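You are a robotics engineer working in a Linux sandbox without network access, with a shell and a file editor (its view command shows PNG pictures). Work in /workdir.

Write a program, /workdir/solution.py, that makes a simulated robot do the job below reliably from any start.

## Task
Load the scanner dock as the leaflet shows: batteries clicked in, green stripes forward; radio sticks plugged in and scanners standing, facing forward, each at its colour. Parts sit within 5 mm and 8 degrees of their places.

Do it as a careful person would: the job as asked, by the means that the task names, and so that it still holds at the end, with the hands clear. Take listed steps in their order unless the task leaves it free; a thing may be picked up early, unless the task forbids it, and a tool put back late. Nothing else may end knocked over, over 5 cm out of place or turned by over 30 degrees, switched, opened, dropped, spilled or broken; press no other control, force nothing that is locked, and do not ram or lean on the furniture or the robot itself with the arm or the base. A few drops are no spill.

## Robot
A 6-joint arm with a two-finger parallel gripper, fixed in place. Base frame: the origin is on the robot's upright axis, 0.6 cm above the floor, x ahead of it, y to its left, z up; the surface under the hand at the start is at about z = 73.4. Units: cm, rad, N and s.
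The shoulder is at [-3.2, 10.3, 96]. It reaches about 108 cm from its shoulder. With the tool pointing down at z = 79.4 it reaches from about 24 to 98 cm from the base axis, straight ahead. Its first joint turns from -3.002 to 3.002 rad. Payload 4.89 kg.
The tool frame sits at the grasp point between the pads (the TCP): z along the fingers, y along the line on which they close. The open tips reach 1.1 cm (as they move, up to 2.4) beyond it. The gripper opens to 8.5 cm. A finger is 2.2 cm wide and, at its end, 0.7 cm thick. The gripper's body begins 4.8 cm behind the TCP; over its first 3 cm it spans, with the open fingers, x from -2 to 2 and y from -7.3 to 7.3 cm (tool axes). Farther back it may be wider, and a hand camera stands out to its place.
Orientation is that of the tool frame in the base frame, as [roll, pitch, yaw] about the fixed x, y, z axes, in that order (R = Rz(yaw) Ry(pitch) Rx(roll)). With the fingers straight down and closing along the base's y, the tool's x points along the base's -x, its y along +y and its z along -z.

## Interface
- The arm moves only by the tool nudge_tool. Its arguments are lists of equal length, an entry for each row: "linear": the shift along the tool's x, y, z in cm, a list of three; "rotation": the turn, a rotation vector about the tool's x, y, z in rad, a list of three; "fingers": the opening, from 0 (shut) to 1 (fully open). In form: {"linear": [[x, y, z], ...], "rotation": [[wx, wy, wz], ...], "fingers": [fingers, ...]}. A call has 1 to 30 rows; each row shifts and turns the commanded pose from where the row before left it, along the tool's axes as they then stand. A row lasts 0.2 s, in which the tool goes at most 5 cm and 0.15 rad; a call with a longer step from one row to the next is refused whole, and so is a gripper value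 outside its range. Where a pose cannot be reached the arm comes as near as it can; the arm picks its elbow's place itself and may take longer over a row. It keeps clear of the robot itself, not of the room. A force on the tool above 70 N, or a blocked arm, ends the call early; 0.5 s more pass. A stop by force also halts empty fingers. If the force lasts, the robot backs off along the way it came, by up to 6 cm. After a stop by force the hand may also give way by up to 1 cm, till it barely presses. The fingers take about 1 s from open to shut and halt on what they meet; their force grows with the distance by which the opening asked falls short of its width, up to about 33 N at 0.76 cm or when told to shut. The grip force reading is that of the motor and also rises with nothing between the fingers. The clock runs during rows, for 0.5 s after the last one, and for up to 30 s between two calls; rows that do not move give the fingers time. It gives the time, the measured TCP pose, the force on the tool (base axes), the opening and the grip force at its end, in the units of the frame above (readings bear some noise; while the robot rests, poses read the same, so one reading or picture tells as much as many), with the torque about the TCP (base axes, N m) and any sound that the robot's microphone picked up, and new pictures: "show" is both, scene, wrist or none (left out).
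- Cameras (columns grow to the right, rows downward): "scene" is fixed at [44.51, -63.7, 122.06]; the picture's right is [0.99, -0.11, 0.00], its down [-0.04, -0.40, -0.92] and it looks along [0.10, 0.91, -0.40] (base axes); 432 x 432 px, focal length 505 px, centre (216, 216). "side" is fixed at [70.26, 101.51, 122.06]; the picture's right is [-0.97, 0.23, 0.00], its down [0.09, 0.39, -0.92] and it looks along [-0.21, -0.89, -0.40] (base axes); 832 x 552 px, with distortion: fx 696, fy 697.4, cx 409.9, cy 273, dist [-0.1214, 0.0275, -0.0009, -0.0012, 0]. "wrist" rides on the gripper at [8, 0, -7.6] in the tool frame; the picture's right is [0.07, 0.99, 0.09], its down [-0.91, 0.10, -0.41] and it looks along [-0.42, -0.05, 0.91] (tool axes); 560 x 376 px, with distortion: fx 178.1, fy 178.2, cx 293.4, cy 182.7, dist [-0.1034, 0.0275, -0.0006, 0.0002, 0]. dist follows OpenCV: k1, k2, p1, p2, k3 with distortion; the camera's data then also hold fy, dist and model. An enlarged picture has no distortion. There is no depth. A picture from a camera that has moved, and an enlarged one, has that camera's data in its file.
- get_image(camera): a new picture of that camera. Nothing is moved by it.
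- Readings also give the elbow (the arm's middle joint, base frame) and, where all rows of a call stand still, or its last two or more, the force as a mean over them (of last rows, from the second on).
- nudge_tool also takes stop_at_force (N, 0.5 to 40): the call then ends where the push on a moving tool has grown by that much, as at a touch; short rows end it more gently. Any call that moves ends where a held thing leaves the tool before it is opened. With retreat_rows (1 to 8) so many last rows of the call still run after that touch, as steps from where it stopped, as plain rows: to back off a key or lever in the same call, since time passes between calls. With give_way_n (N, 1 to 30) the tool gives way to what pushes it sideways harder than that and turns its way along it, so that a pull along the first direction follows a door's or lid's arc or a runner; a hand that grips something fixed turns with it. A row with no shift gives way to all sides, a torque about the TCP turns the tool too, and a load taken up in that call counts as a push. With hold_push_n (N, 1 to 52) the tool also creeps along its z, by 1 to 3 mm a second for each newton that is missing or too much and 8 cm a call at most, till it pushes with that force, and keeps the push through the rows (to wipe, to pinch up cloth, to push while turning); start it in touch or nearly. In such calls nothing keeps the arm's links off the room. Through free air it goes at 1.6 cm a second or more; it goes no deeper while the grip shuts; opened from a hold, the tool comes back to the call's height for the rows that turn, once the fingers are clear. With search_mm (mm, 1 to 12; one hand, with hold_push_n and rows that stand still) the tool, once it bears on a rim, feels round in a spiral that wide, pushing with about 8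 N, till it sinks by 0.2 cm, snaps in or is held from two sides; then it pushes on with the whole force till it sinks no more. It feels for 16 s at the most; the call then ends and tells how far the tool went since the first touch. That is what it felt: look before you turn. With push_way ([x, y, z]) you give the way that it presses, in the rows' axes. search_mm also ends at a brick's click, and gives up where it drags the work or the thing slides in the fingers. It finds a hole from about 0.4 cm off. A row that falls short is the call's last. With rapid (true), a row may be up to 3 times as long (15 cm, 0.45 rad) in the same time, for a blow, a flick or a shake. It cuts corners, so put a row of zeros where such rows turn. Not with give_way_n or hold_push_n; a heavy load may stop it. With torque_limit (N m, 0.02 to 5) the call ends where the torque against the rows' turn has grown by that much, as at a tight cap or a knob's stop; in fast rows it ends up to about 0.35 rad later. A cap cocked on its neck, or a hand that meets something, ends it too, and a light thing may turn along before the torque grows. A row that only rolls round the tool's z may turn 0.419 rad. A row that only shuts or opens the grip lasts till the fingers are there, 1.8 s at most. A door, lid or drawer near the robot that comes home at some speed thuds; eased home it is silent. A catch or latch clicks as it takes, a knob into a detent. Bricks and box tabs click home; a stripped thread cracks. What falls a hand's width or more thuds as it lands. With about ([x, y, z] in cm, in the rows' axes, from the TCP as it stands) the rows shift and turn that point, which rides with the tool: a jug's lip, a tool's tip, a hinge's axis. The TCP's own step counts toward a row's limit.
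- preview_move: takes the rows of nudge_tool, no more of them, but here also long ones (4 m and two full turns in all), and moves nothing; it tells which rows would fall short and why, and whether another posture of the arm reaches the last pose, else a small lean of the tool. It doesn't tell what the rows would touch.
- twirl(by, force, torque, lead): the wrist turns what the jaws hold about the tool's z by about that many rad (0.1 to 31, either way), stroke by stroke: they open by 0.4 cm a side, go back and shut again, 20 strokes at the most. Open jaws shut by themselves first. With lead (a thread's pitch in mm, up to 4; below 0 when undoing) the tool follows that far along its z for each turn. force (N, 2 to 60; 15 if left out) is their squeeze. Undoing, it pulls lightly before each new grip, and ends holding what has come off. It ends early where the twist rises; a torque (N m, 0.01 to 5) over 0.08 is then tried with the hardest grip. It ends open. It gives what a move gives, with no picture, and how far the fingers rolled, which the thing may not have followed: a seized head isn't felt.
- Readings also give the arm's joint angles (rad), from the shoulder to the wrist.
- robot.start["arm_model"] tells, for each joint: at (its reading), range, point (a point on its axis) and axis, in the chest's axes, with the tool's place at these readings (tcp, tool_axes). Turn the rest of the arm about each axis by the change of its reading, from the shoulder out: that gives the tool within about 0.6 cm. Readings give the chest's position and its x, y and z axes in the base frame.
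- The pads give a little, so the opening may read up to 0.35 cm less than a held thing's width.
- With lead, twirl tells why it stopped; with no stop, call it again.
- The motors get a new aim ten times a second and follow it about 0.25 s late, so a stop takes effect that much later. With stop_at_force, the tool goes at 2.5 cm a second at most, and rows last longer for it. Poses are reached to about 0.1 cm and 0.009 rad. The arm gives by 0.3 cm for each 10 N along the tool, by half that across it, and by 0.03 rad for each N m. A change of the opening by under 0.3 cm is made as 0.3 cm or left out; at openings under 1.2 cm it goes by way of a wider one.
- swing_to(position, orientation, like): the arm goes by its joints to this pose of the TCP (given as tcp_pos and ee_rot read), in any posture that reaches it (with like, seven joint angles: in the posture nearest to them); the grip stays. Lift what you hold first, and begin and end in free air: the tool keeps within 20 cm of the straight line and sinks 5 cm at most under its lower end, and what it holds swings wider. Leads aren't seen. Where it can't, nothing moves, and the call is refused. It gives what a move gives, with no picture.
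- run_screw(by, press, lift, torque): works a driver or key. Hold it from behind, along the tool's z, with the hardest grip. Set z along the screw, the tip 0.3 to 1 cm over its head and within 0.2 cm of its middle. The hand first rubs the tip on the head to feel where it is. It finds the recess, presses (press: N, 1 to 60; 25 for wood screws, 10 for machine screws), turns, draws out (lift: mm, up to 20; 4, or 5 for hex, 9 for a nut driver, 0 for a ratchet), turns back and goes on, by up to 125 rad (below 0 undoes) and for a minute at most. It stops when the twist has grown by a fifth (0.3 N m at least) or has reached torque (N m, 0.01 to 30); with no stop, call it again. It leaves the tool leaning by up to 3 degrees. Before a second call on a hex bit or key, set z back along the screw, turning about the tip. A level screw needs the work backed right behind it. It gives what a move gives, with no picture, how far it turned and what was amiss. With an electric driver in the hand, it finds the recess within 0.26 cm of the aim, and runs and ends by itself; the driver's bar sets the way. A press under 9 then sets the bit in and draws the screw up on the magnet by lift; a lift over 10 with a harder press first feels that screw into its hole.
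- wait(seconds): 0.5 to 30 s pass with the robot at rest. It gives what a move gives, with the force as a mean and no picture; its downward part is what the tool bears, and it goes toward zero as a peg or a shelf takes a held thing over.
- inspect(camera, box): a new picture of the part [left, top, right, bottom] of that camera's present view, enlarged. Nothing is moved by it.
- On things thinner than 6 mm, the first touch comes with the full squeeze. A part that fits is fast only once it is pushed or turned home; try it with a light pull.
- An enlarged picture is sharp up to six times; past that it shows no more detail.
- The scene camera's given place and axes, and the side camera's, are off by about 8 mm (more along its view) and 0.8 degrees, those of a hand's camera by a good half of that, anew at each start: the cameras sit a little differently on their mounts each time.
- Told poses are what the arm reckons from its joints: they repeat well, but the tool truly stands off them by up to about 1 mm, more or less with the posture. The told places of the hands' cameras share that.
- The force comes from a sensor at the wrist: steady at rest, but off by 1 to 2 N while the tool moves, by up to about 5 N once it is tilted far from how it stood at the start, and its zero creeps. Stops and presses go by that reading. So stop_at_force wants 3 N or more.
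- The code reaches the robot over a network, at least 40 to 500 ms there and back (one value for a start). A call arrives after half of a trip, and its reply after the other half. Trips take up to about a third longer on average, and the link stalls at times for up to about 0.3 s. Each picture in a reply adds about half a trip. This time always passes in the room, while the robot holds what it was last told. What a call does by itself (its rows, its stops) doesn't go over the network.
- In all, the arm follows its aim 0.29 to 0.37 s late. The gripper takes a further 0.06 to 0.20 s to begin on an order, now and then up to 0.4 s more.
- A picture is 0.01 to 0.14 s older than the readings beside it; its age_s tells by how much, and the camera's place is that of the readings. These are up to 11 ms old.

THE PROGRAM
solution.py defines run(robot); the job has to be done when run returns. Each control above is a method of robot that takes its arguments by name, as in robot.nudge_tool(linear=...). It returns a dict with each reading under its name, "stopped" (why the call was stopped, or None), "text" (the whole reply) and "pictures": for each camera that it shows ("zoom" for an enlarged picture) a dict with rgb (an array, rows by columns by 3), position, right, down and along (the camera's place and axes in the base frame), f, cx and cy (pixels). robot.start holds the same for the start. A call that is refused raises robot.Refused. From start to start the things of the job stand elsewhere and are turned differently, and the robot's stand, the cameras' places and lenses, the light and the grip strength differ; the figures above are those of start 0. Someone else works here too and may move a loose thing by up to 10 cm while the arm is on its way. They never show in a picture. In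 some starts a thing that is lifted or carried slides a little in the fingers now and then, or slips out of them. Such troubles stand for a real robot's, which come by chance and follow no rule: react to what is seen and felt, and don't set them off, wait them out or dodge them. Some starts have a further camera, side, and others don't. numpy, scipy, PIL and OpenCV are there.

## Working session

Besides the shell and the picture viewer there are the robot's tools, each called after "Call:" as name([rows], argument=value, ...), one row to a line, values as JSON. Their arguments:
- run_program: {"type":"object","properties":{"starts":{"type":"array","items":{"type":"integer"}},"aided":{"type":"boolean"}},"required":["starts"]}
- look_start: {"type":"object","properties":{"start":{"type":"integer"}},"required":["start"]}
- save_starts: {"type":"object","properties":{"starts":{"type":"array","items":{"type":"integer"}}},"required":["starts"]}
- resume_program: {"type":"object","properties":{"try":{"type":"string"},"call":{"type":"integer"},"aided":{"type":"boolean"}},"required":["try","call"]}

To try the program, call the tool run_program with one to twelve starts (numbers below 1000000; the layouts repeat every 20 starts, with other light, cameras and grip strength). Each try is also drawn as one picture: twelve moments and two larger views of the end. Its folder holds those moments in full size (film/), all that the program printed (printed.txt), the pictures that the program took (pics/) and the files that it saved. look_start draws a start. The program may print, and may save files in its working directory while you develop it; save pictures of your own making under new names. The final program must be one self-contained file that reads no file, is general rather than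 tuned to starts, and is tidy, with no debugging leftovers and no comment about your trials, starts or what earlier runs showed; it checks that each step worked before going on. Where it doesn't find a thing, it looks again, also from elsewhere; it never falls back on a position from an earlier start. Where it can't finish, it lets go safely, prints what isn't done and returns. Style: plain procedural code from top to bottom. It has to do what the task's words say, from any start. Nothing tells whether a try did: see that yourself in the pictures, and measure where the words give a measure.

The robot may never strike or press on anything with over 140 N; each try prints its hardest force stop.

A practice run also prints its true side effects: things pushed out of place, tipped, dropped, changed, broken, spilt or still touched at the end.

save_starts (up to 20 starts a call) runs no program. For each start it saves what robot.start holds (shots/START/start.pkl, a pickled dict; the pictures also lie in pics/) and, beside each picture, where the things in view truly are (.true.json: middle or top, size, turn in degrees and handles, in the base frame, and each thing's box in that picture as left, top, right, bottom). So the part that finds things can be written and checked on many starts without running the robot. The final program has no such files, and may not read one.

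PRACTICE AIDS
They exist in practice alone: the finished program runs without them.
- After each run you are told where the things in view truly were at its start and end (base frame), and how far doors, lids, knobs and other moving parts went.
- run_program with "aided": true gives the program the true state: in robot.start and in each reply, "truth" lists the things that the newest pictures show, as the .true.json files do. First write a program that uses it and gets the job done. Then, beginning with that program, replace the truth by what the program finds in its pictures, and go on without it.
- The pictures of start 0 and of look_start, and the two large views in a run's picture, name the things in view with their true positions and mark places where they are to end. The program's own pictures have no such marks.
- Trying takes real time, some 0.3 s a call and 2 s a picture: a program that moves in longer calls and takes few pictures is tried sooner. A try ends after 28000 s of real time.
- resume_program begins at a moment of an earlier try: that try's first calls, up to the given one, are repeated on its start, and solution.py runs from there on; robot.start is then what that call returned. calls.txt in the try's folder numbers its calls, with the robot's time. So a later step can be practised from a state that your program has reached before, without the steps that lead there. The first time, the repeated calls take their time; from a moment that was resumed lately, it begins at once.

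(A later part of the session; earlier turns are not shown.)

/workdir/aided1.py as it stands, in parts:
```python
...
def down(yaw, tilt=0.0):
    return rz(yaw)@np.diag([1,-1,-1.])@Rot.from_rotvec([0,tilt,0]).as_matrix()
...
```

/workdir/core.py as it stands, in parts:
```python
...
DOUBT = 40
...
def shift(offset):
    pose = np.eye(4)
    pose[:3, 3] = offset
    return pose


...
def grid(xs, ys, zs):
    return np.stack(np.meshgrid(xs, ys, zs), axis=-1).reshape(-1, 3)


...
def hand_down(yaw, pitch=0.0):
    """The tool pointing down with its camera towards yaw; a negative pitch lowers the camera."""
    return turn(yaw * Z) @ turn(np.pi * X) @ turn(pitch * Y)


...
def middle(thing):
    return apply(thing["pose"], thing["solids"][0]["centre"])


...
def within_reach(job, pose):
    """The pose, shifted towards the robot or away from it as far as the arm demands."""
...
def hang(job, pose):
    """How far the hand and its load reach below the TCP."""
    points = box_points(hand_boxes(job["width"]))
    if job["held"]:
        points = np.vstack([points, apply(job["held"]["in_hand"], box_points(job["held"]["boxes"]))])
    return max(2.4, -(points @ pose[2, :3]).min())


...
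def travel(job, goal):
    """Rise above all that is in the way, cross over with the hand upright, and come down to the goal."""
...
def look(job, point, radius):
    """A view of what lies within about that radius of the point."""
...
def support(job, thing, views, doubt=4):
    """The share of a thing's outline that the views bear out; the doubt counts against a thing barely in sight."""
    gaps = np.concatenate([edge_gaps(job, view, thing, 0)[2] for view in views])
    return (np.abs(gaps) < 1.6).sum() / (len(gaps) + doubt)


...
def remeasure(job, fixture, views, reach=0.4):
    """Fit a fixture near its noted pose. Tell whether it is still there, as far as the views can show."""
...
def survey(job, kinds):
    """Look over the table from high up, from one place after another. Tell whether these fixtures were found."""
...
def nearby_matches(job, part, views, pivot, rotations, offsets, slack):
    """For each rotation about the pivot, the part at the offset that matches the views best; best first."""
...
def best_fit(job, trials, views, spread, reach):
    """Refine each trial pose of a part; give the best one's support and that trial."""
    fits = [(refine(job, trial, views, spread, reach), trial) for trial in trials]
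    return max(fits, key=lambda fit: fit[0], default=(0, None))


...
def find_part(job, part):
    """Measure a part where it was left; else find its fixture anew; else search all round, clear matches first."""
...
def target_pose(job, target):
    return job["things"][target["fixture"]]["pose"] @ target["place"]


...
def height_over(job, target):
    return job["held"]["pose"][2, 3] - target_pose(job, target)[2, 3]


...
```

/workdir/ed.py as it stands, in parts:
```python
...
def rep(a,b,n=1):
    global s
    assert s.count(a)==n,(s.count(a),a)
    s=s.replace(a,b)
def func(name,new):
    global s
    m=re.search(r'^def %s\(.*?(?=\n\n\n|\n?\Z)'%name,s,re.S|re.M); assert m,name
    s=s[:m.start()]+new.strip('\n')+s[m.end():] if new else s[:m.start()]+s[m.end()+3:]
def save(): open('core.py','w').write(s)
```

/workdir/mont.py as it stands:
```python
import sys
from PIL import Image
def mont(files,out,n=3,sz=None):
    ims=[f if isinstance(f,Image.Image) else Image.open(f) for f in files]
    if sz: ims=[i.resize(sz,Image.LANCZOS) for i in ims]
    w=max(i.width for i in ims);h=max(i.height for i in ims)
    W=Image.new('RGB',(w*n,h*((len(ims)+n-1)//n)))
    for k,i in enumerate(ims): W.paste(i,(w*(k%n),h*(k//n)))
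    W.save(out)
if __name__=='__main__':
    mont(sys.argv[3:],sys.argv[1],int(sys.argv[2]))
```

```bash
cd /workdir && sed -n 930,1400p core.py
```

```text
    """Ways to hold a part: cost, the tool's pose in the part's frame, and the width between the pads."""
    for (cost, point, axis, width), yaw, pitch in product(HOLDS[part["kind"]], (0, np.pi), range(-180, 180, 15)):
        pose = shift(point) @ turn(swing_between(Y, axis)) @ hand_down(yaw, np.radians(pitch))
        for depth, aside in product((1.0, 0.5, 0.1, -0.2, -0.6), (0, -0.8, 0.8)):
            yield cost + 6 * (1 - depth) + 12 * abs(aside), pose @ shift((aside, 0, depth - finger_reach(width))), width


def fits_hand(part, pose, width):
    """Whether the hand at this pose touches the part with nothing but its pads. A handle fits between the knuckles."""
    points = box_points(hand_boxes(width + 1.6), 5)
    knuckles = grid(np.linspace(-2.1, 2.1, 5), np.linspace(-0.48, 0.48, 3) * width, finger_reach(width) - (4.7, 5.5))
    return not (inside([part], apply(pose, points[points[:, 2] < -3]), 0.6).any()
                or inside([dict(part, boxes=part["boxes"][:3])], apply(pose, knuckles), 0).any())


def strain(job, pose):
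    """How awkward it is to take or leave a part with the tool at this pose; infinite where it cannot be done."""
    if pose[2, 2] > -0.45 or not (reachable(job, pose) and reachable(job, shift(5 * Z) @ pose)):
        return np.inf
    failures = sum(norm((pose - failed)[:3, 3]) < 4 and norm((pose - failed)[:3, :3]) < 0.5 for failed in job["failed"])
    return 0.1 * posture(job, pose)[1] ** 2 + overhang(job, pose) + 10 * np.arccos(min(-pose[2, 2], 1)) + 8 * failures


def ways(job, part, targets):
    """For each target that the part can be brought to, easiest first: grip, width, opening and target."""
    options, served = [], set()
    for grip_cost, grip, width in grips(part):
        start = part["pose"] @ grip
        taking = grip_cost + strain(job, start)
        if taking == np.inf or not fits_hand(part, start, width):
            continue
        for opening in (min(width + 2.4, FULL_OPENING), width + 1.2):
            if not collides(job, start, (width, opening), 0.1, part):
                for number, target in enumerate(targets):
                    end = target_pose(job, target) @ grip
                    if end[2, 2] < -0.95 or not target["clicks"]:
                        cost = taking + strain(job, end) + width - opening + 3 * target["depth"]
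                        options.append((cost, number, end, grip, width, opening))
    for cost, number, end, grip, width, opening in sorted(options, key=lambda option: option[0]):
        if cost < np.inf and number not in served and not collides(job, end, (width, opening), 0.1, part):
            served.add(number)
            yield grip, width, opening, targets[number]


def target_pose(job, target):
    return job["things"][target["fixture"]]["pose"] @ target["place"]


def new_target(fixture, place, depth, clicks=False):
    return {"fixture": fixture, "place": place, "depth": depth, "clicks": clicks}


def vacant_targets(job, part, fixture, places, depth, clicks=False):
    targets = [new_target(fixture, place, depth, clicks) for place in places]
    return [target for target in targets if vacant(job, part, target_pose(job, target))]


def either_way_round(places):
    return [place @ turn(angle * Z) for place in places for angle in (0, np.pi)]


def seats(job, part):
    """Where a part belongs in the dock."""
    side = -1 if part["colour"] == YELLOW else 1
    if part["kind"] == "battery":
        return vacant_targets(job, part, "dock", [shift((x, 3.2, 3.2)) for x in (-5.4, 0, 5.4)], 2.6, clicks=True)
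    if part["kind"] == "stick":
        port = shift((5.5 * side, -3.6, 2.3)) @ turn(np.pi / 2 * Z)
        return vacant_targets(job, part, "dock", either_way_round([port]), 0.9, clicks=True)
    return vacant_targets(job, part, "dock", [shift((12.4 * side, 2.2, 3.2))], 3.4)


def flat_places(job, part, spots, attitudes):
    """Targets with room all round for the part to rest in these attitudes on a flat top, facing various ways."""
    targets = []
    for (fixture, spot), attitude, yaw in product(spots, attitudes, np.radians(range(0, 360, 45))):
        target = new_target(fixture, resting(part, turn(yaw * Z) @ attitude, spot), 0)
        points = apply(shift(0.7 * Z) @ target_pose(job, target), box_points(part["boxes"], 5))
        if not inside(others(job, part), points, 0.5).any():
            targets.append(target)
    return targets


def standing_places(job, part):
    """Where a part can stand while the hand takes a new grip."""
    home, pockets = POCKETS[part["kind"]]
    places = either_way_round([shift((*pocket, POCKET_FLOOR)) for pocket in pockets])
    targets = vacant_targets(job, part, home, places, FIXTURE_SIZES[home][2] - POCKET_FLOOR)
    if part["kind"] == "battery":
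        targets += flat_places(job, part, [("dock", spot) for spot in DOCK_FRONT], [np.eye(4)])
    if part["kind"] == "scanner":
        cups = either_way_round([shift((x, 2.2, 3.2)) for x in (-12.4, 12.4)])
        targets += vacant_targets(job, part, "dock", cups, 3.4)
    return targets


def lying_places(job, part):
    """Where a part can be laid down facing another way: on the tray or the dock, a scanner about where it is."""
    spots = [("tray", (x, 0, 2.6)) for x in (0, -5, 5)] + [("dock", spot) for spot in DOCK_FRONT]
    if part["kind"] == "scanner":
        here = apply(inv(job["things"]["dock"]["pose"]) @ part["pose"], (0, -2, 9)) * (1, 1, 0)
        spots = [("dock", spot) for spot in area_round(here, 6, 6)]
    return flat_places(job, part, spots, [lying(face) for face in range(4)])


def leads_on(job, part, target, next_targets):
    """Whether the part could be taken on from the target to one of the next."""
    return any(ways(job, dict(part, pose=target_pose(job, target)), next_targets))


def plan(job, part):
    """The next move for a part: into its seat, else stood up for a new grip, else laid down more handily."""
    goals = seats(job, part)
    for way in ways(job, part, goals if part["front_known"] else []):
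        return way
    stands = [target for target in standing_places(job, part) if leads_on(job, part, target, goals)]
    for way in ways(job, part, stands):
        return way
    for way in ways(job, part, lying_places(job, part) if stands else []):
        if leads_on(job, part, way[-1], stands):
            return way
    raise LookupError("found no way to bring the " + part["name"] + " to its seat")


# ---------------------------------------------------------------- taking and placing

def pick(job, part, grip, width, opening):
    """Grip the part and draw it straight up."""
    job["opening"] = opening
    travel(job, part["pose"] @ grip @ shift(-4.5 * Z))
    view = look(job, middle(part), part["solids"][0]["half"].max() + 2)
    if refine(job, part, [view], (0.03, 0.03, 0.02, 0.003, 0.003, 0.01), 0.2) < 0.35:
        raise RuntimeError("it is no longer where it was seen")
    goal = part["pose"] @ grip
    if not feel_towards(job, goal, 10) or norm(job["tool"][:3, 3] - goal[:3, 3]) < 0.4:
        set_fingers(job, 0.0)
    if abs(job["width"] - width) > 0.45:
        job["failed"].append(goal)
        raise RuntimeError(f"the fingers did not close on it properly (opening {job['width']} cm)")
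    part["in_hand"], part["gripped_width"] = between_pads(grip, inv(job["tool"]) @ part["pose"]), job["width"]
    job["held"], part["clicked"] = part, False
    move(job, shift(5 * Z) @ job["tool"], pace=1.0)


def between_pads(grip, in_hand):
    """The nearest pose in which the part lies flat and centred between the pads."""
    axis, centre = (in_hand @ grip)[:3, 1], (in_hand @ grip)[:3, 3]
    return shift(-centre[1] * Y) @ turn_about(centre, swing_between(axis, Y)) @ in_hand


def match_slid(job, part, view):
    """The held part after sliding down, judged by its two ends alone: its sides lie in the shade of the pads."""
    body = part["solids"][0]
    pad_to_pad = np.abs(body["edges"][:, 3:6] @ part["in_hand"][1, :3]) > 0.9
    ends = dict(part, marks=[], solids=[dict(body, edges=body["edges"][pad_to_pad])])
    return nearby_matches(job, ends, [view], 0 * Z, [0 * Z], np.outer(np.arange(-2.4, 1.01, 0.05), Z), 0.06)[0]


def match_swung(job, part, view):
    """The held part after sliding down or, where that fits clearly better, after swinging between the pads."""
    across, closing = job["tool"][:3, 0], job["tool"][:3, 1]
    pivot, to_own_axes = part["solids"][0]["centre"], np.kron(np.eye(2), np.abs(part["in_hand"][:3, :3].T))
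    slid = nearby_matches(job, part, [view], pivot, [0 * Z], np.outer(np.arange(-3, 1.01, 0.1), Z), 0.08)
    share, slid = best_fit(job, [dict(part), *slid], [view], to_own_axes @ (0.02, 0.01, 0.3, 0.002, 0.015, 0.002), 0.2)
    offsets = grid(np.arange(-3.6, 3.7, 0.2), [0], np.arange(-4, 1.5, 0.2)) @ np.array([across, closing, Z])
    swung = nearby_matches(job, part, [view], pivot, np.outer(np.arange(-0.56, 0.57, 0.07), closing), offsets, 0.14)
    swung_share, swung = best_fit(job, swung[:8], [view], to_own_axes @ (0.3, 0.01, 0.3, 0.002, 0.05, 0.002), 0.4)
    return max((0.35, part), (share, slid), (swung_share - 0.1, swung), key=lambda fit: fit[0])[1]


def check_grip(job):
    """Measure how the part now sits in the fingers, and give the view."""
    part = job["held"]
    view = look(job, middle(part), part["solids"][0]["half"].max() + 2)
    part["pose"] = (match_swung if part["kind"] == "scanner" else match_slid)(job, part, view)["pose"]
    part["in_hand"] = inv(job["tool"]) @ part["pose"]
    return view


def hover(job, target):
    """Bring the held part over the target, and measure both afresh on the way down."""
    part, fixture = job["held"], job["things"][target["fixture"]]
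    for _ in range(3):
        for height in (8, 3):
            goal = target_pose(job, target)
            aside = -4 * goal[:3, 1] if part["kind"] == "battery" and target["clicks"] else 0 * Z
            travel(job, within_reach(job, shift((target["depth"] + height) * Z + aside) @ goal @ inv(part["in_hand"])))
            views = [check_grip(job)] if height == 3 else []
            spot = (goal[:3, 3] + middle(fixture)) / 2
            if target["depth"] and not remeasure(job, fixture, [look(job, spot, 9), *views]):
                break
        else:
            return
        survey(job, [target["fixture"]])
    raise RuntimeError("lost sight of the " + target["fixture"])


def height_over(job, target):
    return job["held"]["pose"][2, 3] - target_pose(job, target)[2, 3]


def is_home(job, target):
    return job["held"]["clicked"] if target["clicks"] else height_over(job, target) < 0.5


def press_home(job, target, trial_force):
    """Press the held part down, beyond the trial force only for as long as it yields. Tell whether it went home."""
    for force in (9, 18, 27, 36, 44, 52) if target["clicks"] else (6, 12):
        before = height_over(job, target)
        if is_home(job, target) or before < -0.5:
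            break
        run_rows(job, [job["aim"]] * 4, hold_push_n=force, push_way=(-job["tool"][2, :3]).tolist())
        if force >= trial_force and height_over(job, target) > before - 0.04:
            break
        if not target["clicks"] and height_over(job, target) < before - 0.2:
            feel_towards(job, shift((-0.7 - height_over(job, target)) * Z) @ job["tool"], 8, pace=0.2)
    return is_home(job, target)


def insert(job, target):
    """Lower the held part into the target. Where it catches on the rim, lift it and try beside that."""
    part, depth = job["held"], target["depth"]
    for count, (along, across) in enumerate(SEARCH_PATTERN):
        error = inv(part["pose"]) @ target_pose(job, target)
        far = norm((target_pose(job, target) - part["pose"])[:2, 3]) > 2 or norm(rotation_of(error)) > 0.3
        heights = [height_over(job, target)]
        if far or count in (3, 6, 9):
            hover(job, target)
            heights = [depth + 2.5, depth + 1]
        sideways = job["tool"][:3, 1]
        beside = SEARCH_STEPS[part["kind"]] * (along * np.cross(Z, sideways) + across * sideways)
        goal = shift(beside) @ target_pose(job, target) @ inv(part["in_hand"])
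        for height in heights:
            move(job, shift(height * Z) @ goal, pace=1.5)
        part["clicked"] = False
        feel_towards(job, shift(-0.7 * Z) @ goal, 5, pace=0.2)
        if press_home(job, target, 18 + 9 * (count // 3)):
            return
        move(job, shift((max(depth - height_over(job, target), 0) + 0.6) * Z) @ job["tool"], pace=0.5)
        check_grip(job)
    job["failed"].append(goal)
    raise RuntimeError("it would not go in")


def let_go(job, opening):
    """Open the fingers and draw them back."""
    job["held"] = None
    set_fingers(job, opening)
    move(job, within_reach(job, job["tool"] @ shift(-5 * Z)), pace=1.5)


def put_back(job, origin):
    """Return the held part to where it was taken from; failing that, set it down on what is under it."""
    try:
        insert(job, origin)
    except (RuntimeError, job["robot"].Refused):
        if job["held"]:
            feel_towards(job, shift((job["table"] - job["tool"][2, 3]) * Z) @ job["tool"], 5)


def transfer(job, part, grip, width, opening, target):
    """Carry the part to the target. Whatever happens, the hand ends empty and the part's place is noted."""
    fixture = job["things"][part["stands_in"] or "dock"]
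    origin = new_target(fixture["name"], inv(fixture["pose"]) @ part["pose"], 3 if part["stands_in"] else 0)
    part["stands_in"] = None
    try:
        pick(job, part, grip, width, opening)
        if part["kind"] == "scanner":
            expected = middle(part)
            check_grip(job)
            if origin["depth"] and norm(middle(part) - expected) > 1.3:
                raise RuntimeError("it slid too far in the fingers")
        insert(job, target)
    except (RuntimeError, job["robot"].Refused):
        if job["held"]:
            put_back(job, origin)
        raise
    finally:
        note_place(job, part, [target, origin])
        let_go(job, opening)


def note_place(job, part, targets):
    """Note where a part that leaves the hand is likely to end: in the target under it, else on the table."""
    for target in targets:
        if norm((target_pose(job, target) - part["pose"])[:2, 3]) < 3:
            part["pose"], part["stands_in"] = target_pose(job, target), target["fixture"] if target["depth"] else None
            return
    part["pose"] = shift((job["table"] - part["pose"][2, 3]) * Z) @ part["pose"]


def seat_error(job, part):
    """How far a part is from its seat: the distance of its foot or its middle, and the angle."""
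    points = np.array([0 * Z, part["boxes"][:, 1, 2].max() / 2 * Z])
    errors = [inv(target_pose(job, target)) @ part["pose"] for target in seats(job, part)]
    errors = [(norm(apply(error, points) - points, axis=1).max(), norm(rotation_of(error))) for error in errors]
    return min(errors, key=sum, default=(np.inf, np.inf))


def is_seated(job, part):
    distance, angle = seat_error(job, part)
    return distance < 0.35 and angle < np.radians(6) and part["front_known"]


def load(job, part):
    """Bring one part to its seat. Tell whether it was seen to sit there."""
    for attempts_left in reversed(range(12)):
        try:
            find_part(job, part)
            if is_seated(job, part):
                return True
            if attempts_left:
                transfer(job, part, *plan(job, part))
        except (RuntimeError, job["robot"].Refused) as trouble:
            print(f"{part['name']}: {trouble}")
        except LookupError as trouble:
            print(trouble)
            break
    return False


def new_job(robot):
    """All that is known of the robot and the things, as it stands before the first look."""
    start = robot.start
    lens, tool = start["pictures"]["wrist"], tool_pose(start)
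    return {"robot": robot, "arm": arm_dimensions(start), "tool": tool, "aim": tool, "width": start["width"],
            "opening": FULL_OPENING, "held": None, "lens": lens, "white": white_of(lens["rgb"]),
            "mount": inv(tool) @ camera_pose(lens), "mount_error": np.eye(4), "calibrated": False,
            "table": ROUGH_TABLE_HEIGHT, "things": {}, "leaflet": None, "failed": []}


def parts_in_order(job):
    """Batteries, sticks and scanners as the leaflet lists them, the nearer of a kind first."""
    things = sorted(job["things"].values(), key=lambda thing: norm(middle(thing) - job["arm"]["base"]))
    return [thing for kind in POCKETS for thing in things if thing["kind"] == kind]


def stand_back(job):
    """Raise the hand well clear, and give a view of the whole dock."""
    centre = apply(job["things"]["dock"]["pose"], (0, 0, 6))
    return look_from(job, vantage(job, centre, [], 26, pitches=(-0.3, -0.6)), centre, 14)


def seems_gone(job, part, view):
    return len(visible_edges(job, view, [part])[0]) > 20 and support(job, part, [view]) < 0.3


def run(robot):
    job = new_job(robot)
    try:
        find_everything(job)
    except (RuntimeError, LookupError, robot.Refused) as trouble:
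        print(f"{trouble}. Not done: nothing is loaded.")
        return
    parts = parts_in_order(job)
    loaded = [part for part in parts if load(job, part)]
    try:
        view = stand_back(job)
        loaded = [part for part in loaded if not seems_gone(job, part, view) or load(job, part)]
        travel(job, view["tool"])
    except (RuntimeError, robot.Refused) as trouble:
        print(f"Last look at the dock: {trouble}")
    missing = {part["name"] for part in parts} - {part["name"] for part in loaded}
    print("Not done: " + ", ".join(sorted(missing)) if missing else "All parts are seated in the dock.")
```

```bash
cd /workdir && cat dev.py && cat drop.py && cat ed.py && cat chk5.py && cat chk9.py && cat gripset.py && cat summ.py
```

```text
# ======== dev wrapper
import pickle as _pk, time as _time, traceback as _tb
_D={'pics':[], 'truth':{}, 'job':None,'t':0}
def _log(*a):
    with open('out.txt','a') as f: print('%6.1f'%_D['t'],*a,file=f)
_KNOWN=('t:','tcp_pos','ee_rot','ft_force','mean force','wrist_torque','width','grip_force','joint','elbow','chest')
_TN={'dock':'scanner dock','tray':'battery holder','holder':'scanner holder','yellow stick':'yellow radio stick','blue stick':'blue radio stick','yellow scanner':'yellow stocktake scanner','blue scanner':'blue stocktake scanner'}
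_TC={'dock':(0,0,3.3),'tray':(0,0,1.3),'holder':(0,0,1.7),'stick':(0,0,2.45),'battery':(0,0,3.3),'scanner':(0,-2.08,7.95)}
def _err(th):
    c=apply(th['pose'],_TC[th['kind']]); s='%s yaw %.1f tilt %.1f'%(np.round(c,2),np.degrees(heading(th['pose'][:3,0])),np.degrees(np.arccos(min(1,th['pose'][2,2]))))
    ts=[t for t in _D['truth'] if t['name']==_TN.get(th['name'],'scanner battery')]
    if not ts: return s
    t=min(ts,key=lambda t:norm(c-t['centre']))
    return s+' ERR %s yaw %.1f truetilt %s'%(np.round(c-t['centre'],2),(np.degrees(heading(th['pose'][:3,0]))-t['yaw']+180)%360-180,t['tilt'])
def _wrap(name,after=None,before=None):
    f=globals()[name]
    def g(*a,**k):
        if before: before(*a,**k)
        r=f(*a,**k)
        if after: after(r,*a,**k)
        return r
    globals()[name]=g
def _snapshot(job):
    j={k:v for k,v in job.items() if k not in('robot','lens','things','held')}
    j['things']={n:{k:v for k,v in t.items() if k not in('solids','marks')} for n,t in job['things'].items()}
    j['held']=job['held']['name'] if job['held'] else None
    return j
def _a_rows(r,job,poses,**k):
    _D['t']=r['t']
    x=[('TOUCH' if 'as much as was asked' in l else l) for l in r['text'].split('\n') if not l.startswith(_KNOWN)]
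    if x or 'hold_push_n' in k: _log('      rows',{a:b for a,b in k.items() if a!='push_way'},r['tcp_pos'],r['ft_force'],r['width'],x, '%s h=%.2f'%(np.round((job['held']['pose']-target_pose(job,_D['target']))[:3,3]*(1,1,0)@job['tool'][:3,:2],2),height_over(job,_D['target'])) if job['held'] and 'target' in _D else '')
_wrap('run_rows',_a_rows)
_wrap('develop',lambda r,job,p:_D['pics'].append((p,_snapshot(job),_D['truth'])))
_wrap('refine',lambda r,job,th,views,*a,**k:_D.setdefault('sup',[]).append(round(float(r),2)))
def _sup():
    s=_D.pop('sup',[])
    return 'pic%d sup%s'%(len(_D['pics'])-1,s if len(s)<6 else [s[0],'..',max(s[1:])])
_wrap('detect',lambda r,job,g,*a:_D.setdefault('det',[]).append(round(float(r[0][0]),2) if r else None))
_wrap('find_fixture',lambda r,job,kind,*a:_log('find',kind,r,_D.pop('det',[]),_sup(),_err(job['things'][kind]) if r else ''))
_wrap('match_fallen',lambda r,job,p,v,c,sl,ls:_log('fallen',len(sl),max(filter(None,_D.pop('det',[])),default=0),_sup(),[_err(x) for x in r],'cpu %.0f'%_time.process_time()))
_wrap('calibrate',lambda r,job:_log('calib',job['calibrated'],_sup(),np.round(job['mount_error'][:3,3],2),np.round(rotation_of(job['mount_error']),4),_err(job['things']['dock'])))
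_wrap('examine',lambda r,job,p:_log('examine',p['name'],r,p.get('front_known'),_sup(),_err(p),'seat %.2f %.3f'%seat_error(job,p)))
_wrap('plan',lambda r,job,p:_log('   plan pitch %.0f width %.1f open %.1f'%(np.degrees(np.arcsin(np.clip(r[0][2,0],-1,1))),r[1],r[2]),r[3]['fixture'],np.round(r[3]['place'][:3,3],1),[np.round([*posture(job,e),overhang(job,e)],1).tolist() for e in (p['pose']@r[0],target_pose(job,r[3])@r[0])]))
def _ih(p): return '%s %s'%(np.round(p['in_hand'][:3,3],2),np.round(np.degrees(p['in_hand'][:2,2]),1))
_wrap('pick',lambda r,job,p,*a:_log('   picked',_sup(),job['width'],_ih(p)))
_wrap('check_grip',lambda r,job:_log('   grip',_sup(),_ih(job['held']),_err(job['held'])))
_wrap('hover',lambda r,job,t:_log('   hover',_sup(),_err(job['things'][t['fixture']]) if t['fixture'] in job['things'] else ''),lambda job,t:_D.update(target=t))
_wrap('insert',lambda r,job,t:_log('   inserted',job['held']['clicked'],'h=%.2f'%height_over(job,t)))
import builtins as _b
def print(*a,**k):
    _b.print(*a,**k)
    if not k: _log('PRINT',*a)
_run=run
def run(robot):
    class R:
        start=robot.start; Refused=robot.Refused
        def __getattr__(s,n):
            def f(**k):
                r=getattr(robot,n)(**k)
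                if 'left the tool' in str(r.get('stopped')) or (r.get('heard') and n!='nudge_tool'): _log('!!!',n,r.get('tcp_pos'),r.get('stopped'),r.get('heard'))
                if r.get('truth'): _D['truth']=r['truth']
                return r
            return f
    t=_time.process_time()
    try: _run(R())
    except Exception: _log(_tb.format_exc()); print('CRASH')
    _log('cpu',_time.process_time()-t)
    _pk.dump(_D['pics'],open('views.pkl','wb'))


# ======== dev fault injection
_hover=hover
_rng=None
def hover(job,target):
    global _rng
    if _rng is None: _rng=np.random.default_rng(int(job['table']*1e4))
    part=job['held']
    if part['kind'] in _DROP and not part.get('_dropped'):
        part['_dropped']=True
        goal=shift((target['depth']+3)*Z)@target_pose(job,target)@inv(part['in_hand'])
        h=skyline(job,job['tool'][:3,3],goal[:3,3])+2.5+hang(job,goal)
        up=lambda p: within_reach(job,shift(max(h-p[2,3],0)*Z)@p)
        move(job,up(job['tool']))
        poses=line(job,job['aim'],up(goal),4)[:30]
        run_rows(job,poses[:_rng.integers(1,len(poses)+1)])
        job['held']=None; set_fingers(job,job['width']+1)
        raise RuntimeError('DROPPED at %s'%np.round(part['pose'][:3,3],1))
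    return _hover(job,target)
import re
s=open('core.py').read()
def rep(a,b,n=1):
    global s
    assert s.count(a)==n,(s.count(a),a)
    s=s.replace(a,b)
def func(name,new):
    global s
    m=re.search(r'^def %s\(.*?(?=\n\n\n|\n?\Z)'%name,s,re.S|re.M); assert m,name
    s=s[:m.start()]+new.strip('\n')+s[m.end():] if new else s[:m.start()]+s[m.end()+3:]
def save(): open('core.py','w').write(s)
from vw import *
import time
D=pickle.load(open('gripset.pkl','rb'))
for run,i,pic,snap,t in D:
    job=mkjob(snap); part=job['held']
    if part['kind']!='scanner' or (run=='012_start15' and 77<i<110): continue
    part['opaque']=C.new_thing('',part['kind'])['opaque']
    C.look=lambda job,*a: C.develop(job,pic)
    t0=time.time(); v=C.check_grip(job); print(run,i,np.round(C.apply(part['pose'],(0,-2.08,7.95))-t['centre'],2),'tilt %.1f'%np.degrees(np.arccos(part['pose'][2,2])),t['tilt'],'sup %.2f t %.1f'%(C.support(job,part,[v]),time.time()-t0))
# scanner plans on all layouts, from logged runs
from vw import *
import glob,time
seen=set()
for f in sorted(glob.glob('runs/0[12]*/views.pkl'))[::-1]:
    run=f.split('/')[1]; n=int(run.split('start')[1])%20
    if n in seen: continue
    P=load(run); k=[i for i in range(len(P)) if P[i][1].get('leaflet')]
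    if len(k)<4: continue
    seen.add(n); job=mkjob(P[k[0]][1])
    for c in ('yellow','blue'):
        p=job['things'][c+' scanner']; p['front_known']=True
        g,w,o,t=C.plan(job,p)
        tip=C.apply(g,C.finger_reach(w)*C.Z)
        print(run,c,w,o,'tip',tip.round(1),'axis',g[:3,2].round(2),t['fixture'],t['place'][:3,3])
from vw import *
import glob
from numpy.linalg import norm, inv
TN={'yellow stick':'yellow radio stick','blue stick':'blue radio stick','yellow scanner':'yellow stocktake scanner','blue scanner':'blue stocktake scanner'}
TC={'stick':(0,0,2.45),'battery':(0,0,3.3),'scanner':(0,-2.08,7.95)}
import re
out=[]
for f in sorted(glob.glob('runs/*/views.pkl')):
    run=f.split('/')[1]
    try: P=load(run)
    except Exception as e: print(run,e); continue
    idx=[int(m.group(1)) for m in re.finditer(r' grip pic(\d+)',open(f'runs/{run}/out.txt').read())]
    for i in idx:
        pic,snap,truth=P[i][:3]
        if not snap.get('held') or not truth: continue
        th=snap['things'][snap['held']]
        c=C.apply(th['pose'],TC[th['kind']])
        ts=[t for t in truth if t['name']==TN.get(th['name'],'scanner battery')]
        if not ts: continue
        t=min(ts,key=lambda t:norm(c-t['centre']))
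        out.append((run,i,pic,snap,t))
print(len(out))
pickle.dump(out,open('gripset.pkl','wb'))
for run,i,pic,snap,t in out:
    th=snap['things'][snap['held']]; c=C.apply(th['pose'],TC[th['kind']]); e=(t['centre']-c)@snap['tool'][:3,:3]
    tilt=np.degrees(np.arccos(min(1,th['pose'][2,2])))
    if abs(e[0])>0.17 or abs(e[2])>0.3 or abs(tilt-t['tilt'])>2.5: print(run,i,th['name'],np.round(e,2),'tilt %.0f true %s'%(tilt,t['tilt']),'inhand z %.2f'%th['in_hand'][2,3],'toolpitch %.0f'%np.degrees(np.arccos(-snap['tool'][2,2])))
import sys,glob,re
for d in sorted(glob.glob(f'runs/{sys.argv[1]}_start*'),key=lambda d:int(d.split('start')[1])):
    L=open(d+'/out.txt').read().split('\n'); print('==',d)
    name=None; seq=[]; 
    for l in L:
        m=re.search(r'examine (\w+ \w+) (\w+)',l)
        if m:
            name=m.group(1)
            e=re.search(r'ERR \[(.*?)\]',l)
            if m.group(2)=='False' or (e and max(abs(float(x)) for x in e.group(1).split())>0.17): print(l[:170])
        if ' grip pic' in l:
            e=re.search(r'ERR \[(.*?)\]',l)
            if e and max(abs(float(x)) for x in e.group(1).split())>0.25: print(name,l[:170])
        if ' rows ' in l:
            h=re.search(r'\[\s*(\S+)\s+(\S+)\s*\] h=(\S+)',l); f=re.search(r"hold_push_n': (\d+)",l)
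            if h and 'TOUCH' in l: seq.append('|(%s,%s)T%s'%h.groups())
            elif h and f: seq.append('%s:%s%s'%(f.group(1),h.group(3),'*' if 'snap' in l else ''))
            else: print(l[:230])
        if 'inserted' in l or ('PRINT' in l and seq):
            if 'stick' in name or sum(s[0]=='|' for s in seq)>1 or len(sys.argv)>2: print('  ',name,' '.join(seq))
            seq=[]
        if 'PRINT' in l or 'Trace' in l or 'Error' in l or 'fallen' in l: print(l[:170])
```

```bash
cd /workdir && cp core.py core_026.py && cat > e1.py <<'EOF'
from ed import rep,func,save
rep('abs(roll) < 2.88','abs(roll) < 2.96')
func('check_grip','''
def check_grip(job):
    """Measure how the part now sits in the fingers, and give the view."""
    part, tcp = job["held"], job["tool"][:3, 3]
    by_its_body = norm(middle(part) - tcp) < 5
    view = look(job, middle(part), part["solids"][0]["half"].max() + 2) if by_its_body else look(job, tcp, 10)
    part["pose"] = (match_swung if part["kind"] == "scanner" else match_slid)(job, part, view)["pose"]
    part["in_hand"] = inv(job["tool"]) @ part["pose"]
    return view
''')
func('match_swung','''
def match_swung(job, part, view):
    """The held part after sliding down or, where that fits clearly better, after swinging between the pads."""
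    across, closing = job["tool"][:3, 0], job["tool"][:3, 1]
    pivot, to_own_axes = part["solids"][0]["centre"], np.kron(np.eye(2), np.abs(part["in_hand"][:3, :3].T))
    slid = nearby_matches(job, part, [view], pivot, [0 * Z], np.outer(np.arange(-3, 1.01, 0.1), Z), 0.08)
    _, slid = best_fit(job, [dict(part), *slid], [view], to_own_axes @ (0.02, 0.01, 0.3, 0.002, 0.015, 0.002), 0.2)
    offsets = grid(np.arange(-3.6, 3.7, 0.2), [0], np.arange(-4, 1.5, 0.2)) @ np.array([across, closing, Z])
    swung = nearby_matches(job, part, [view], pivot, np.outer(np.arange(-0.56, 0.57, 0.07), closing), offsets, 0.14)
    _, swung = best_fit(job, swung[:8], [view], to_own_axes @ (0.3, 0.01, 0.3, 0.002, 0.05, 0.002), 0.4)
    slid_share, swung_share = (support(job, trial, [view], DOUBT / 2) for trial in (slid, swung))
    return max((0.28, part), (slid_share, slid), (swung_share - 0.08, swung), key=lambda fit: fit[0])[1]
''')
func('hover','''
def hover(job, target):
    """Bring the held part over the target, and measure both afresh on the way down."""
    part, fixture = job["held"], job["things"][target["fixture"]]
    for height in (8, 3):
        goal = target_pose(job, target)
        aside = -4 * goal[:3, 1] if part["kind"] == "battery" and target["clicks"] else 0 * Z
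        travel(job, within_reach(job, shift((target["depth"] + height) * Z + aside) @ goal @ inv(part["in_hand"])))
        views = [check_grip(job)] if height == 3 else []
        spot = (goal[:3, 3] + middle(fixture)) / 2
        if target["depth"] and not remeasure(job, fixture, [look(job, spot, 9), *views]):
            job["moved"].add(fixture["name"])
            job["failed"].append(goal @ inv(part["in_hand"]))
            raise RuntimeError(f"the {fixture['name']} is no longer where it was seen")
''')
func('is_home','''
def is_home(job, target):
    if target["clicks"]:
        return job["held"]["clicked"]
    return height_over(job, target) < (0.5 if target["depth"] else 1.5)
''')
rep('''    height += hang(job, hand_down(0)) if job["held"] else 0
''','')
rep('''        try:
            find_part(job, part)
''','''        try:
            while job["moved"]:
                survey(job, [job["moved"].pop()])
            find_part(job, part)
''')
rep('"leaflet": None, "failed": []}','"leaflet": None, "failed": [], "moved": set()}')
save()
EOF
python e1.py && python gripset.py | head -40; cat vw.py
```

```text
558
012_start15 20 battery 2 [-0.02 -0.05  0.44] tilt 0 true 0 inhand z 6.06 toolpitch 1
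012_start15 112 yellow scanner [-0.4   0.05  1.27] tilt 0 true 5 inhand z 14.14 toolpitch 15
012_start15 114 yellow scanner [-0.19  0.09 -0.42] tilt 0 true 2 inhand z 15.77 toolpitch 12
012_start4 36 yellow stick [ 0.18  0.06 -0.22] tilt 0 true 4 inhand z 5.03 toolpitch 4
012_start4 77 yellow scanner [-0.01  0.02  0.53] tilt 0 true 0 inhand z 14.19 toolpitch 0
015_start39 48 blue stick [-0.03 -0.02  0.36] tilt 0 true 1 inhand z 4.85 toolpitch 0
015_start39 50 blue stick [ 0.23  0.01 -1.78] tilt 0 true 11 inhand z 5.71 toolpitch 0
017_start0 23 battery 2 [-0.07  0.04  0.49] tilt 0 true 1 inhand z 6.08 toolpitch 0
017_start0 30 battery 3 [ 0.04 -0.04  0.36] tilt 0 true 0 inhand z 6.03 toolpitch 0
017_start0 51 yellow scanner [0.05 0.04 0.37] tilt 0 true 0 inhand z 14.21 toolpitch 0
017_start0 58 blue scanner [-0.04  0.07  1.94] tilt 0 true 0 inhand z 14.28 toolpitch 0
017_start1 19 battery 3 [-0.05  0.06  0.66] tilt 0 true 1 inhand z 6.06 toolpitch 1
017_start1 33 battery 1 [ 0.05 -0.01  1.  ] tilt 0 true 1 inhand z 6.04 toolpitch 0
017_start1 47 blue stick [ 0.   -0.08  0.31] tilt 0 true 0 inhand z 4.88 toolpitch 0
017_start1 54 blue scanner [-0.   -0.02  0.5 ] tilt 0 true 0 inhand z 14.16 toolpitch 0
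017_start14 45 blue stick [ 0.39 -0.03 -0.54] tilt 1 true 11 inhand z 5.37 toolpitch 12
017_start14 51 blue stick [ 0.3   0.03 -0.44] tilt 0 true 6 inhand z 5.26 toolpitch 7
017_start14 52 blue stick [ 0.3  -0.02 -0.41] tilt 1 true 7 inhand z 5.26 toolpitch 8
017_start14 53 blue stick [ 0.33 -0.04 -0.46] tilt 0 true 6 inhand z 5.26 toolpitch 7
017_start14 54 blue stick [ 0.3  -0.01 -0.5 ] tilt 0 true 6 inhand z 5.26 toolpitch 7
017_start14 56 blue stick [ 0.38  0.01 -0.49] tilt 1 true 7 inhand z 5.24 toolpitch 8
017_start14 62 blue stick [-0.02 -0.05 -0.08] tilt 0 true 3 inhand z 4.96 toolpitch 2
017_start14 63 blue stick [ 0.36 -0.   -1.67] tilt 0 true 18 inhand z 6.39 toolpitch 19
017_start14 64 blue stick [ 0.29  0.06 -1.71] tilt 0 true 19 inhand z 6.39 toolpitch 20
017_start14 65 blue stick [ 0.29  0.04 -1.62] tilt 0 true 18 inhand z 6.39 toolpitch 20
017_start14 67 blue stick [ 0.47 -0.01 -1.88] tilt 0 true 18 inhand z 6.65 toolpitch 20
017_start14 68 blue stick [ 0.47  0.   -1.88] tilt 0 true 18 inhand z 6.65 toolpitch 19
017_start14 69 blue stick [ 0.46  0.   -1.91] tilt 0 true 18 inhand z 6.65 toolpitch 19
017_start14 70 blue stick [ 0.51 -0.03 -1.98] tilt 0 true 18 inhand z 6.65 toolpitch 19
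017_start14 72 blue stick [ 0.43  0.01 -1.85] tilt 0 true 17 inhand z 6.62 toolpitch 19
017_start14 73 blue stick [ 0.48  0.05 -1.88] tilt 0 true 17 inhand z 6.62 toolpitch 19
017_start14 74 blue stick [ 0.5  -0.07 -1.89] tilt 0 true 18 inhand z 6.62 toolpitch 19
017_start14 75 blue stick [ 0.46 -0.02 -1.91] tilt 0 true 17 inhand z 6.62 toolpitch 18
017_start14 77 blue stick [ 0.39  0.   -1.95] tilt 0 true 17 inhand z 6.61 toolpitch 18
017_start14 78 blue stick [ 0.43 -0.06 -1.85] tilt 0 true 17 inhand z 6.61 toolpitch 18
017_start14 79 blue stick [ 0.41  0.04 -1.82] tilt 0 true 17 inhand z 6.61 toolpitch 19
017_start15 55 yellow stick [-0.13  0.03  0.34] tilt 90 true 87 inhand z 3.97 toolpitch 30
017_start15 92 yellow scanner [0.05 0.   0.53] tilt 0 true 1 inhand z 14.12 toolpitch 15
017_start19 45 blue stick [ 0.34  0.03 -1.01] tilt 0 true 2 inhand z 5.79 toolpitch 3
# offline viewer for views.pkl
import pickle, sys, numpy as np, cv2, importlib
from PIL import Image
import core as C
from mont import mont
def load(run): return pickle.load(open(f'runs/{run}/views.pkl','rb'))
def mkjob(snap):
    job=dict(snap); job['things']={}; job.setdefault('failed',[])
    for n,t in snap['things'].items():
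        th=C.new_thing(n,t['kind'],t['colour']); th.update(t); job['things'][n]=th
    job['held']=job['things'].get(snap['held']) if snap['held'] else None
    return job
def mkview(P,i):
    return C.develop(mkjob(P[i][1]),P[i][0])
def overlay(job,view,rgb,things,label=''):
    im=np.ascontiguousarray(rgb).copy()
    for th in things:
        pts,nr,gaps=C.edge_gaps(job,view,th,0)
        if len(pts)==0: continue
        px=C.project(job,view,pts)
        for p,g in zip(px,gaps):
            col=(255,0,0) if np.isnan(g) else (0,255,0) if abs(g)<1.6 else (255,0,255)
            cv2.circle(im,(int(round(p[0])),int(round(p[1]))),1,col,-1)
    cv2.putText(im,label,(4,16),cv2.FONT_HERSHEY_SIMPLEX,0.5,(255,0,0),1)
    return Image.fromarray(im)
if __name__=='__main__':
    P=load(sys.argv[1]); ims=[]
    for a in sys.argv[2:]:
        i,*j=map(int,a.split(':')); j=j[0] if j else min(i+1,len(P)-1)
        if j<0: ims.append(overlay(None,None,P[i][0]['rgb'],[],str(i))); continue
        job=mkjob(P[j][1]); ims.append(overlay(job,mkview(P,i),P[i][0]['rgb'],job['things'].values(),str(i)))
    mont(ims,'v.png',min(len(ims),2 if len(ims)<=4 else 3))
```

```bash
cd /workdir && (timeout 550 python chk5.py > chk5_new.txt 2>&1 &) ; timeout 560 python chk9.py
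```

```text
026_start19 yellow 5.4 7.800000000000001 tip [-0.  -1.5 11.7] axis [-0. -0. -1.] dock [-12.4   2.2   3.2]
026_start19 blue 5.4 7.800000000000001 tip [-0.  -1.5 11.7] axis [-0. -0. -1.] dock [12.4  2.2  3.2]
026_start18 yellow 5.4 7.800000000000001 tip [-0.  -1.4 12.2] axis [-0.    0.26 -0.97] dock [-12.4   2.2   3.2]
026_start18 blue 5.4 7.800000000000001 tip [-0.  -1.5 11.7] axis [-0. -0. -1.] dock [12.4  2.2  3.2]
026_start17 yellow 5.4 7.800000000000001 tip [-0.  -1.5 11.7] axis [-0. -0. -1.] dock [-12.4   2.2   3.2]
026_start17 blue 5.4 7.800000000000001 tip [-0.  -1.5 11.7] axis [-0. -0. -1.] dock [12.4  2.2  3.2]
026_start13 yellow 5.4 7.800000000000001 tip [-0.  -1.5 11.7] axis [-0. -0. -1.] dock [-12.4   2.2   3.2]
026_start13 blue 5.4 7.800000000000001 tip [-0.  -1.5 11.7] axis [-0. -0. -1.] dock [12.4  2.2  3.2]
026_start1 yellow 5.4 7.800000000000001 tip [-0.  -1.5 11.7] axis [-0. -0. -1.] dock [-12.4   2.2   3.2]
026_start1 blue 5.4 7.800000000000001 tip [-0.  -1.5 11.7] axis [-0. -0. -1.] dock [12.4  2.2  3.2]
024_start16 yellow 5.4 7.800000000000001 tip [-0.  -1.5 11.7] axis [-0. -0. -1.] dock [-12.4   2.2   3.2]
024_start16 blue 5.4 7.800000000000001 tip [-0.  -1.5 11.7] axis [-0. -0. -1.] dock [12.4  2.2  3.2]
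024_start12 yellow 5.4 7.800000000000001 tip [-0.  -1.5 11.7] axis [-0. -0. -1.] dock [-12.4   2.2   3.2]
024_start12 blue 5.4 7.800000000000001 tip [-0.  -1.5 11.7] axis [-0. -0. -1.] dock [12.4  2.2  3.2]
024_start11 yellow 5.4 7.800000000000001 tip [-0.  -1.5 11.7] axis [-0. -0. -1.] dock [-12.4   2.2   3.2]
024_start11 blue 5.4 7.800000000000001 tip [-0.  -1.5 11.7] axis [-0. -0. -1.] dock [12.4  2.2  3.2]
023_start9 yellow 5.4 7.800000000000001 tip [ 0.  -1.8 13.2] axis [-0.    0.5  -0.87] dock [-12.4   2.2   3.2]
023_start9 blue 5.4 7.800000000000001 tip [-0.  -1.5 11.7] axis [-0. -0. -1.] dock [12.4  2.2  3.2]
023_start6 yellow 3.3 5.699999999999999 tip [-0.4 -0.1  6.1] axis [-0.87  0.06 -0.5 ] dock [-12.4   2.2   3.2]
023_start6 blue 5.4 7.800000000000001 tip [-0.  -1.5 11.7] axis [-0. -0. -1.] dock [12.4  2.2  3.2]
023_start4 yellow 5.4 7.800000000000001 tip [-0.  -1.5 11.7] axis [-0. -0. -1.] dock [-12.4   2.2   3.2]
023_start4 blue 5.4 7.800000000000001 tip [-0.  -1.5 11.7] axis [-0. -0. -1.] dock [12.4  2.2  3.2]
023_start3 yellow 5.4 7.800000000000001 tip [-0.  -1.5 11.7] axis [-0. -0. -1.] dock [-12.4   2.2   3.2]
023_start3 blue 5.4 7.800000000000001 tip [-0.  -1.5 11.7] axis [-0. -0. -1.] dock [12.4  2.2  3.2]
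023_start15 yellow 5.4 7.800000000000001 tip [-0.  -1.4 12.2] axis [-0.    0.26 -0.97] dock [-12.4   2.2   3.2]
023_start15 blue 5.4 7.800000000000001 tip [-0.  -1.4 12.2] axis [-0.    0.26 -0.97] dock [12.4  2.2  3.2]
023_start10 yellow 5.4 7.800000000000001 tip [-0.  -1.4 12.2] axis [-0.    0.26 -0.97] dock [-12.4   2.2   3.2]
023_start10 blue 5.4 7.800000000000001 tip [-0.  -1.5 11.7] axis [-0. -0. -1.] dock [12.4  2.2  3.2]
018_start8 yellow 5.4 7.800000000000001 tip [-0.  -1.5 11.7] axis [-0. -0. -1.] dock [-12.4   2.2   3.2]
018_start8 blue 5.4 7.800000000000001 tip [-0.  -1.5 11.7] axis [-0. -0. -1.] dock [12.4  2.2  3.2]
018_start7 yellow 5.4 7.800000000000001 tip [-0.  -1.5 11.7] axis [-0. -0. -1.] dock [-12.4   2.2   3.2]
018_start7 blue 5.4 7.800000000000001 tip [-0.  -1.5 11.7] axis [-0. -0. -1.] dock [12.4  2.2  3.2]
018_start5 yellow 5.4 7.800000000000001 tip [-0.  -1.5 11.7] axis [-0. -0. -1.] dock [-12.4   2.2   3.2]
018_start5 blue 5.4 7.800000000000001 tip [-0.  -1.5 11.7] axis [-0. -0. -1.] dock [12.4  2.2  3.2]
018_start2 yellow 5.4 7.800000000000001 tip [-0.  -1.5 11.7] axis [-0. -0. -1.] dock [-12.4   2.2   3.2]
018_start2 blue 5.4 7.800000000000001 tip [-0.  -1.5 11.7] axis [-0. -0. -1.] dock [12.4  2.2  3.2]
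018_start14 yellow 5.4 7.800000000000001 tip [-0.  -1.4 12.2] axis [-0.    0.26 -0.97] dock [-12.4   2.2   3.2]
018_start14 blue 5.4 7.800000000000001 tip [ 0.  -2.1 12. ] axis [-0.    0.26 -0.97] dock [12.4  2.2  3.2]
017_start0 yellow 5.4 7.800000000000001 tip [ 0.  -1.5 11.7] axis [ 0.  0. -1.] dock [-12.4   2.2   3.2]
017_start0 blue 5.4 7.800000000000001 tip [ 0.  -1.5 11.7] axis [ 0.  0. -1.] dock [12.4  2.2  3.2]
```

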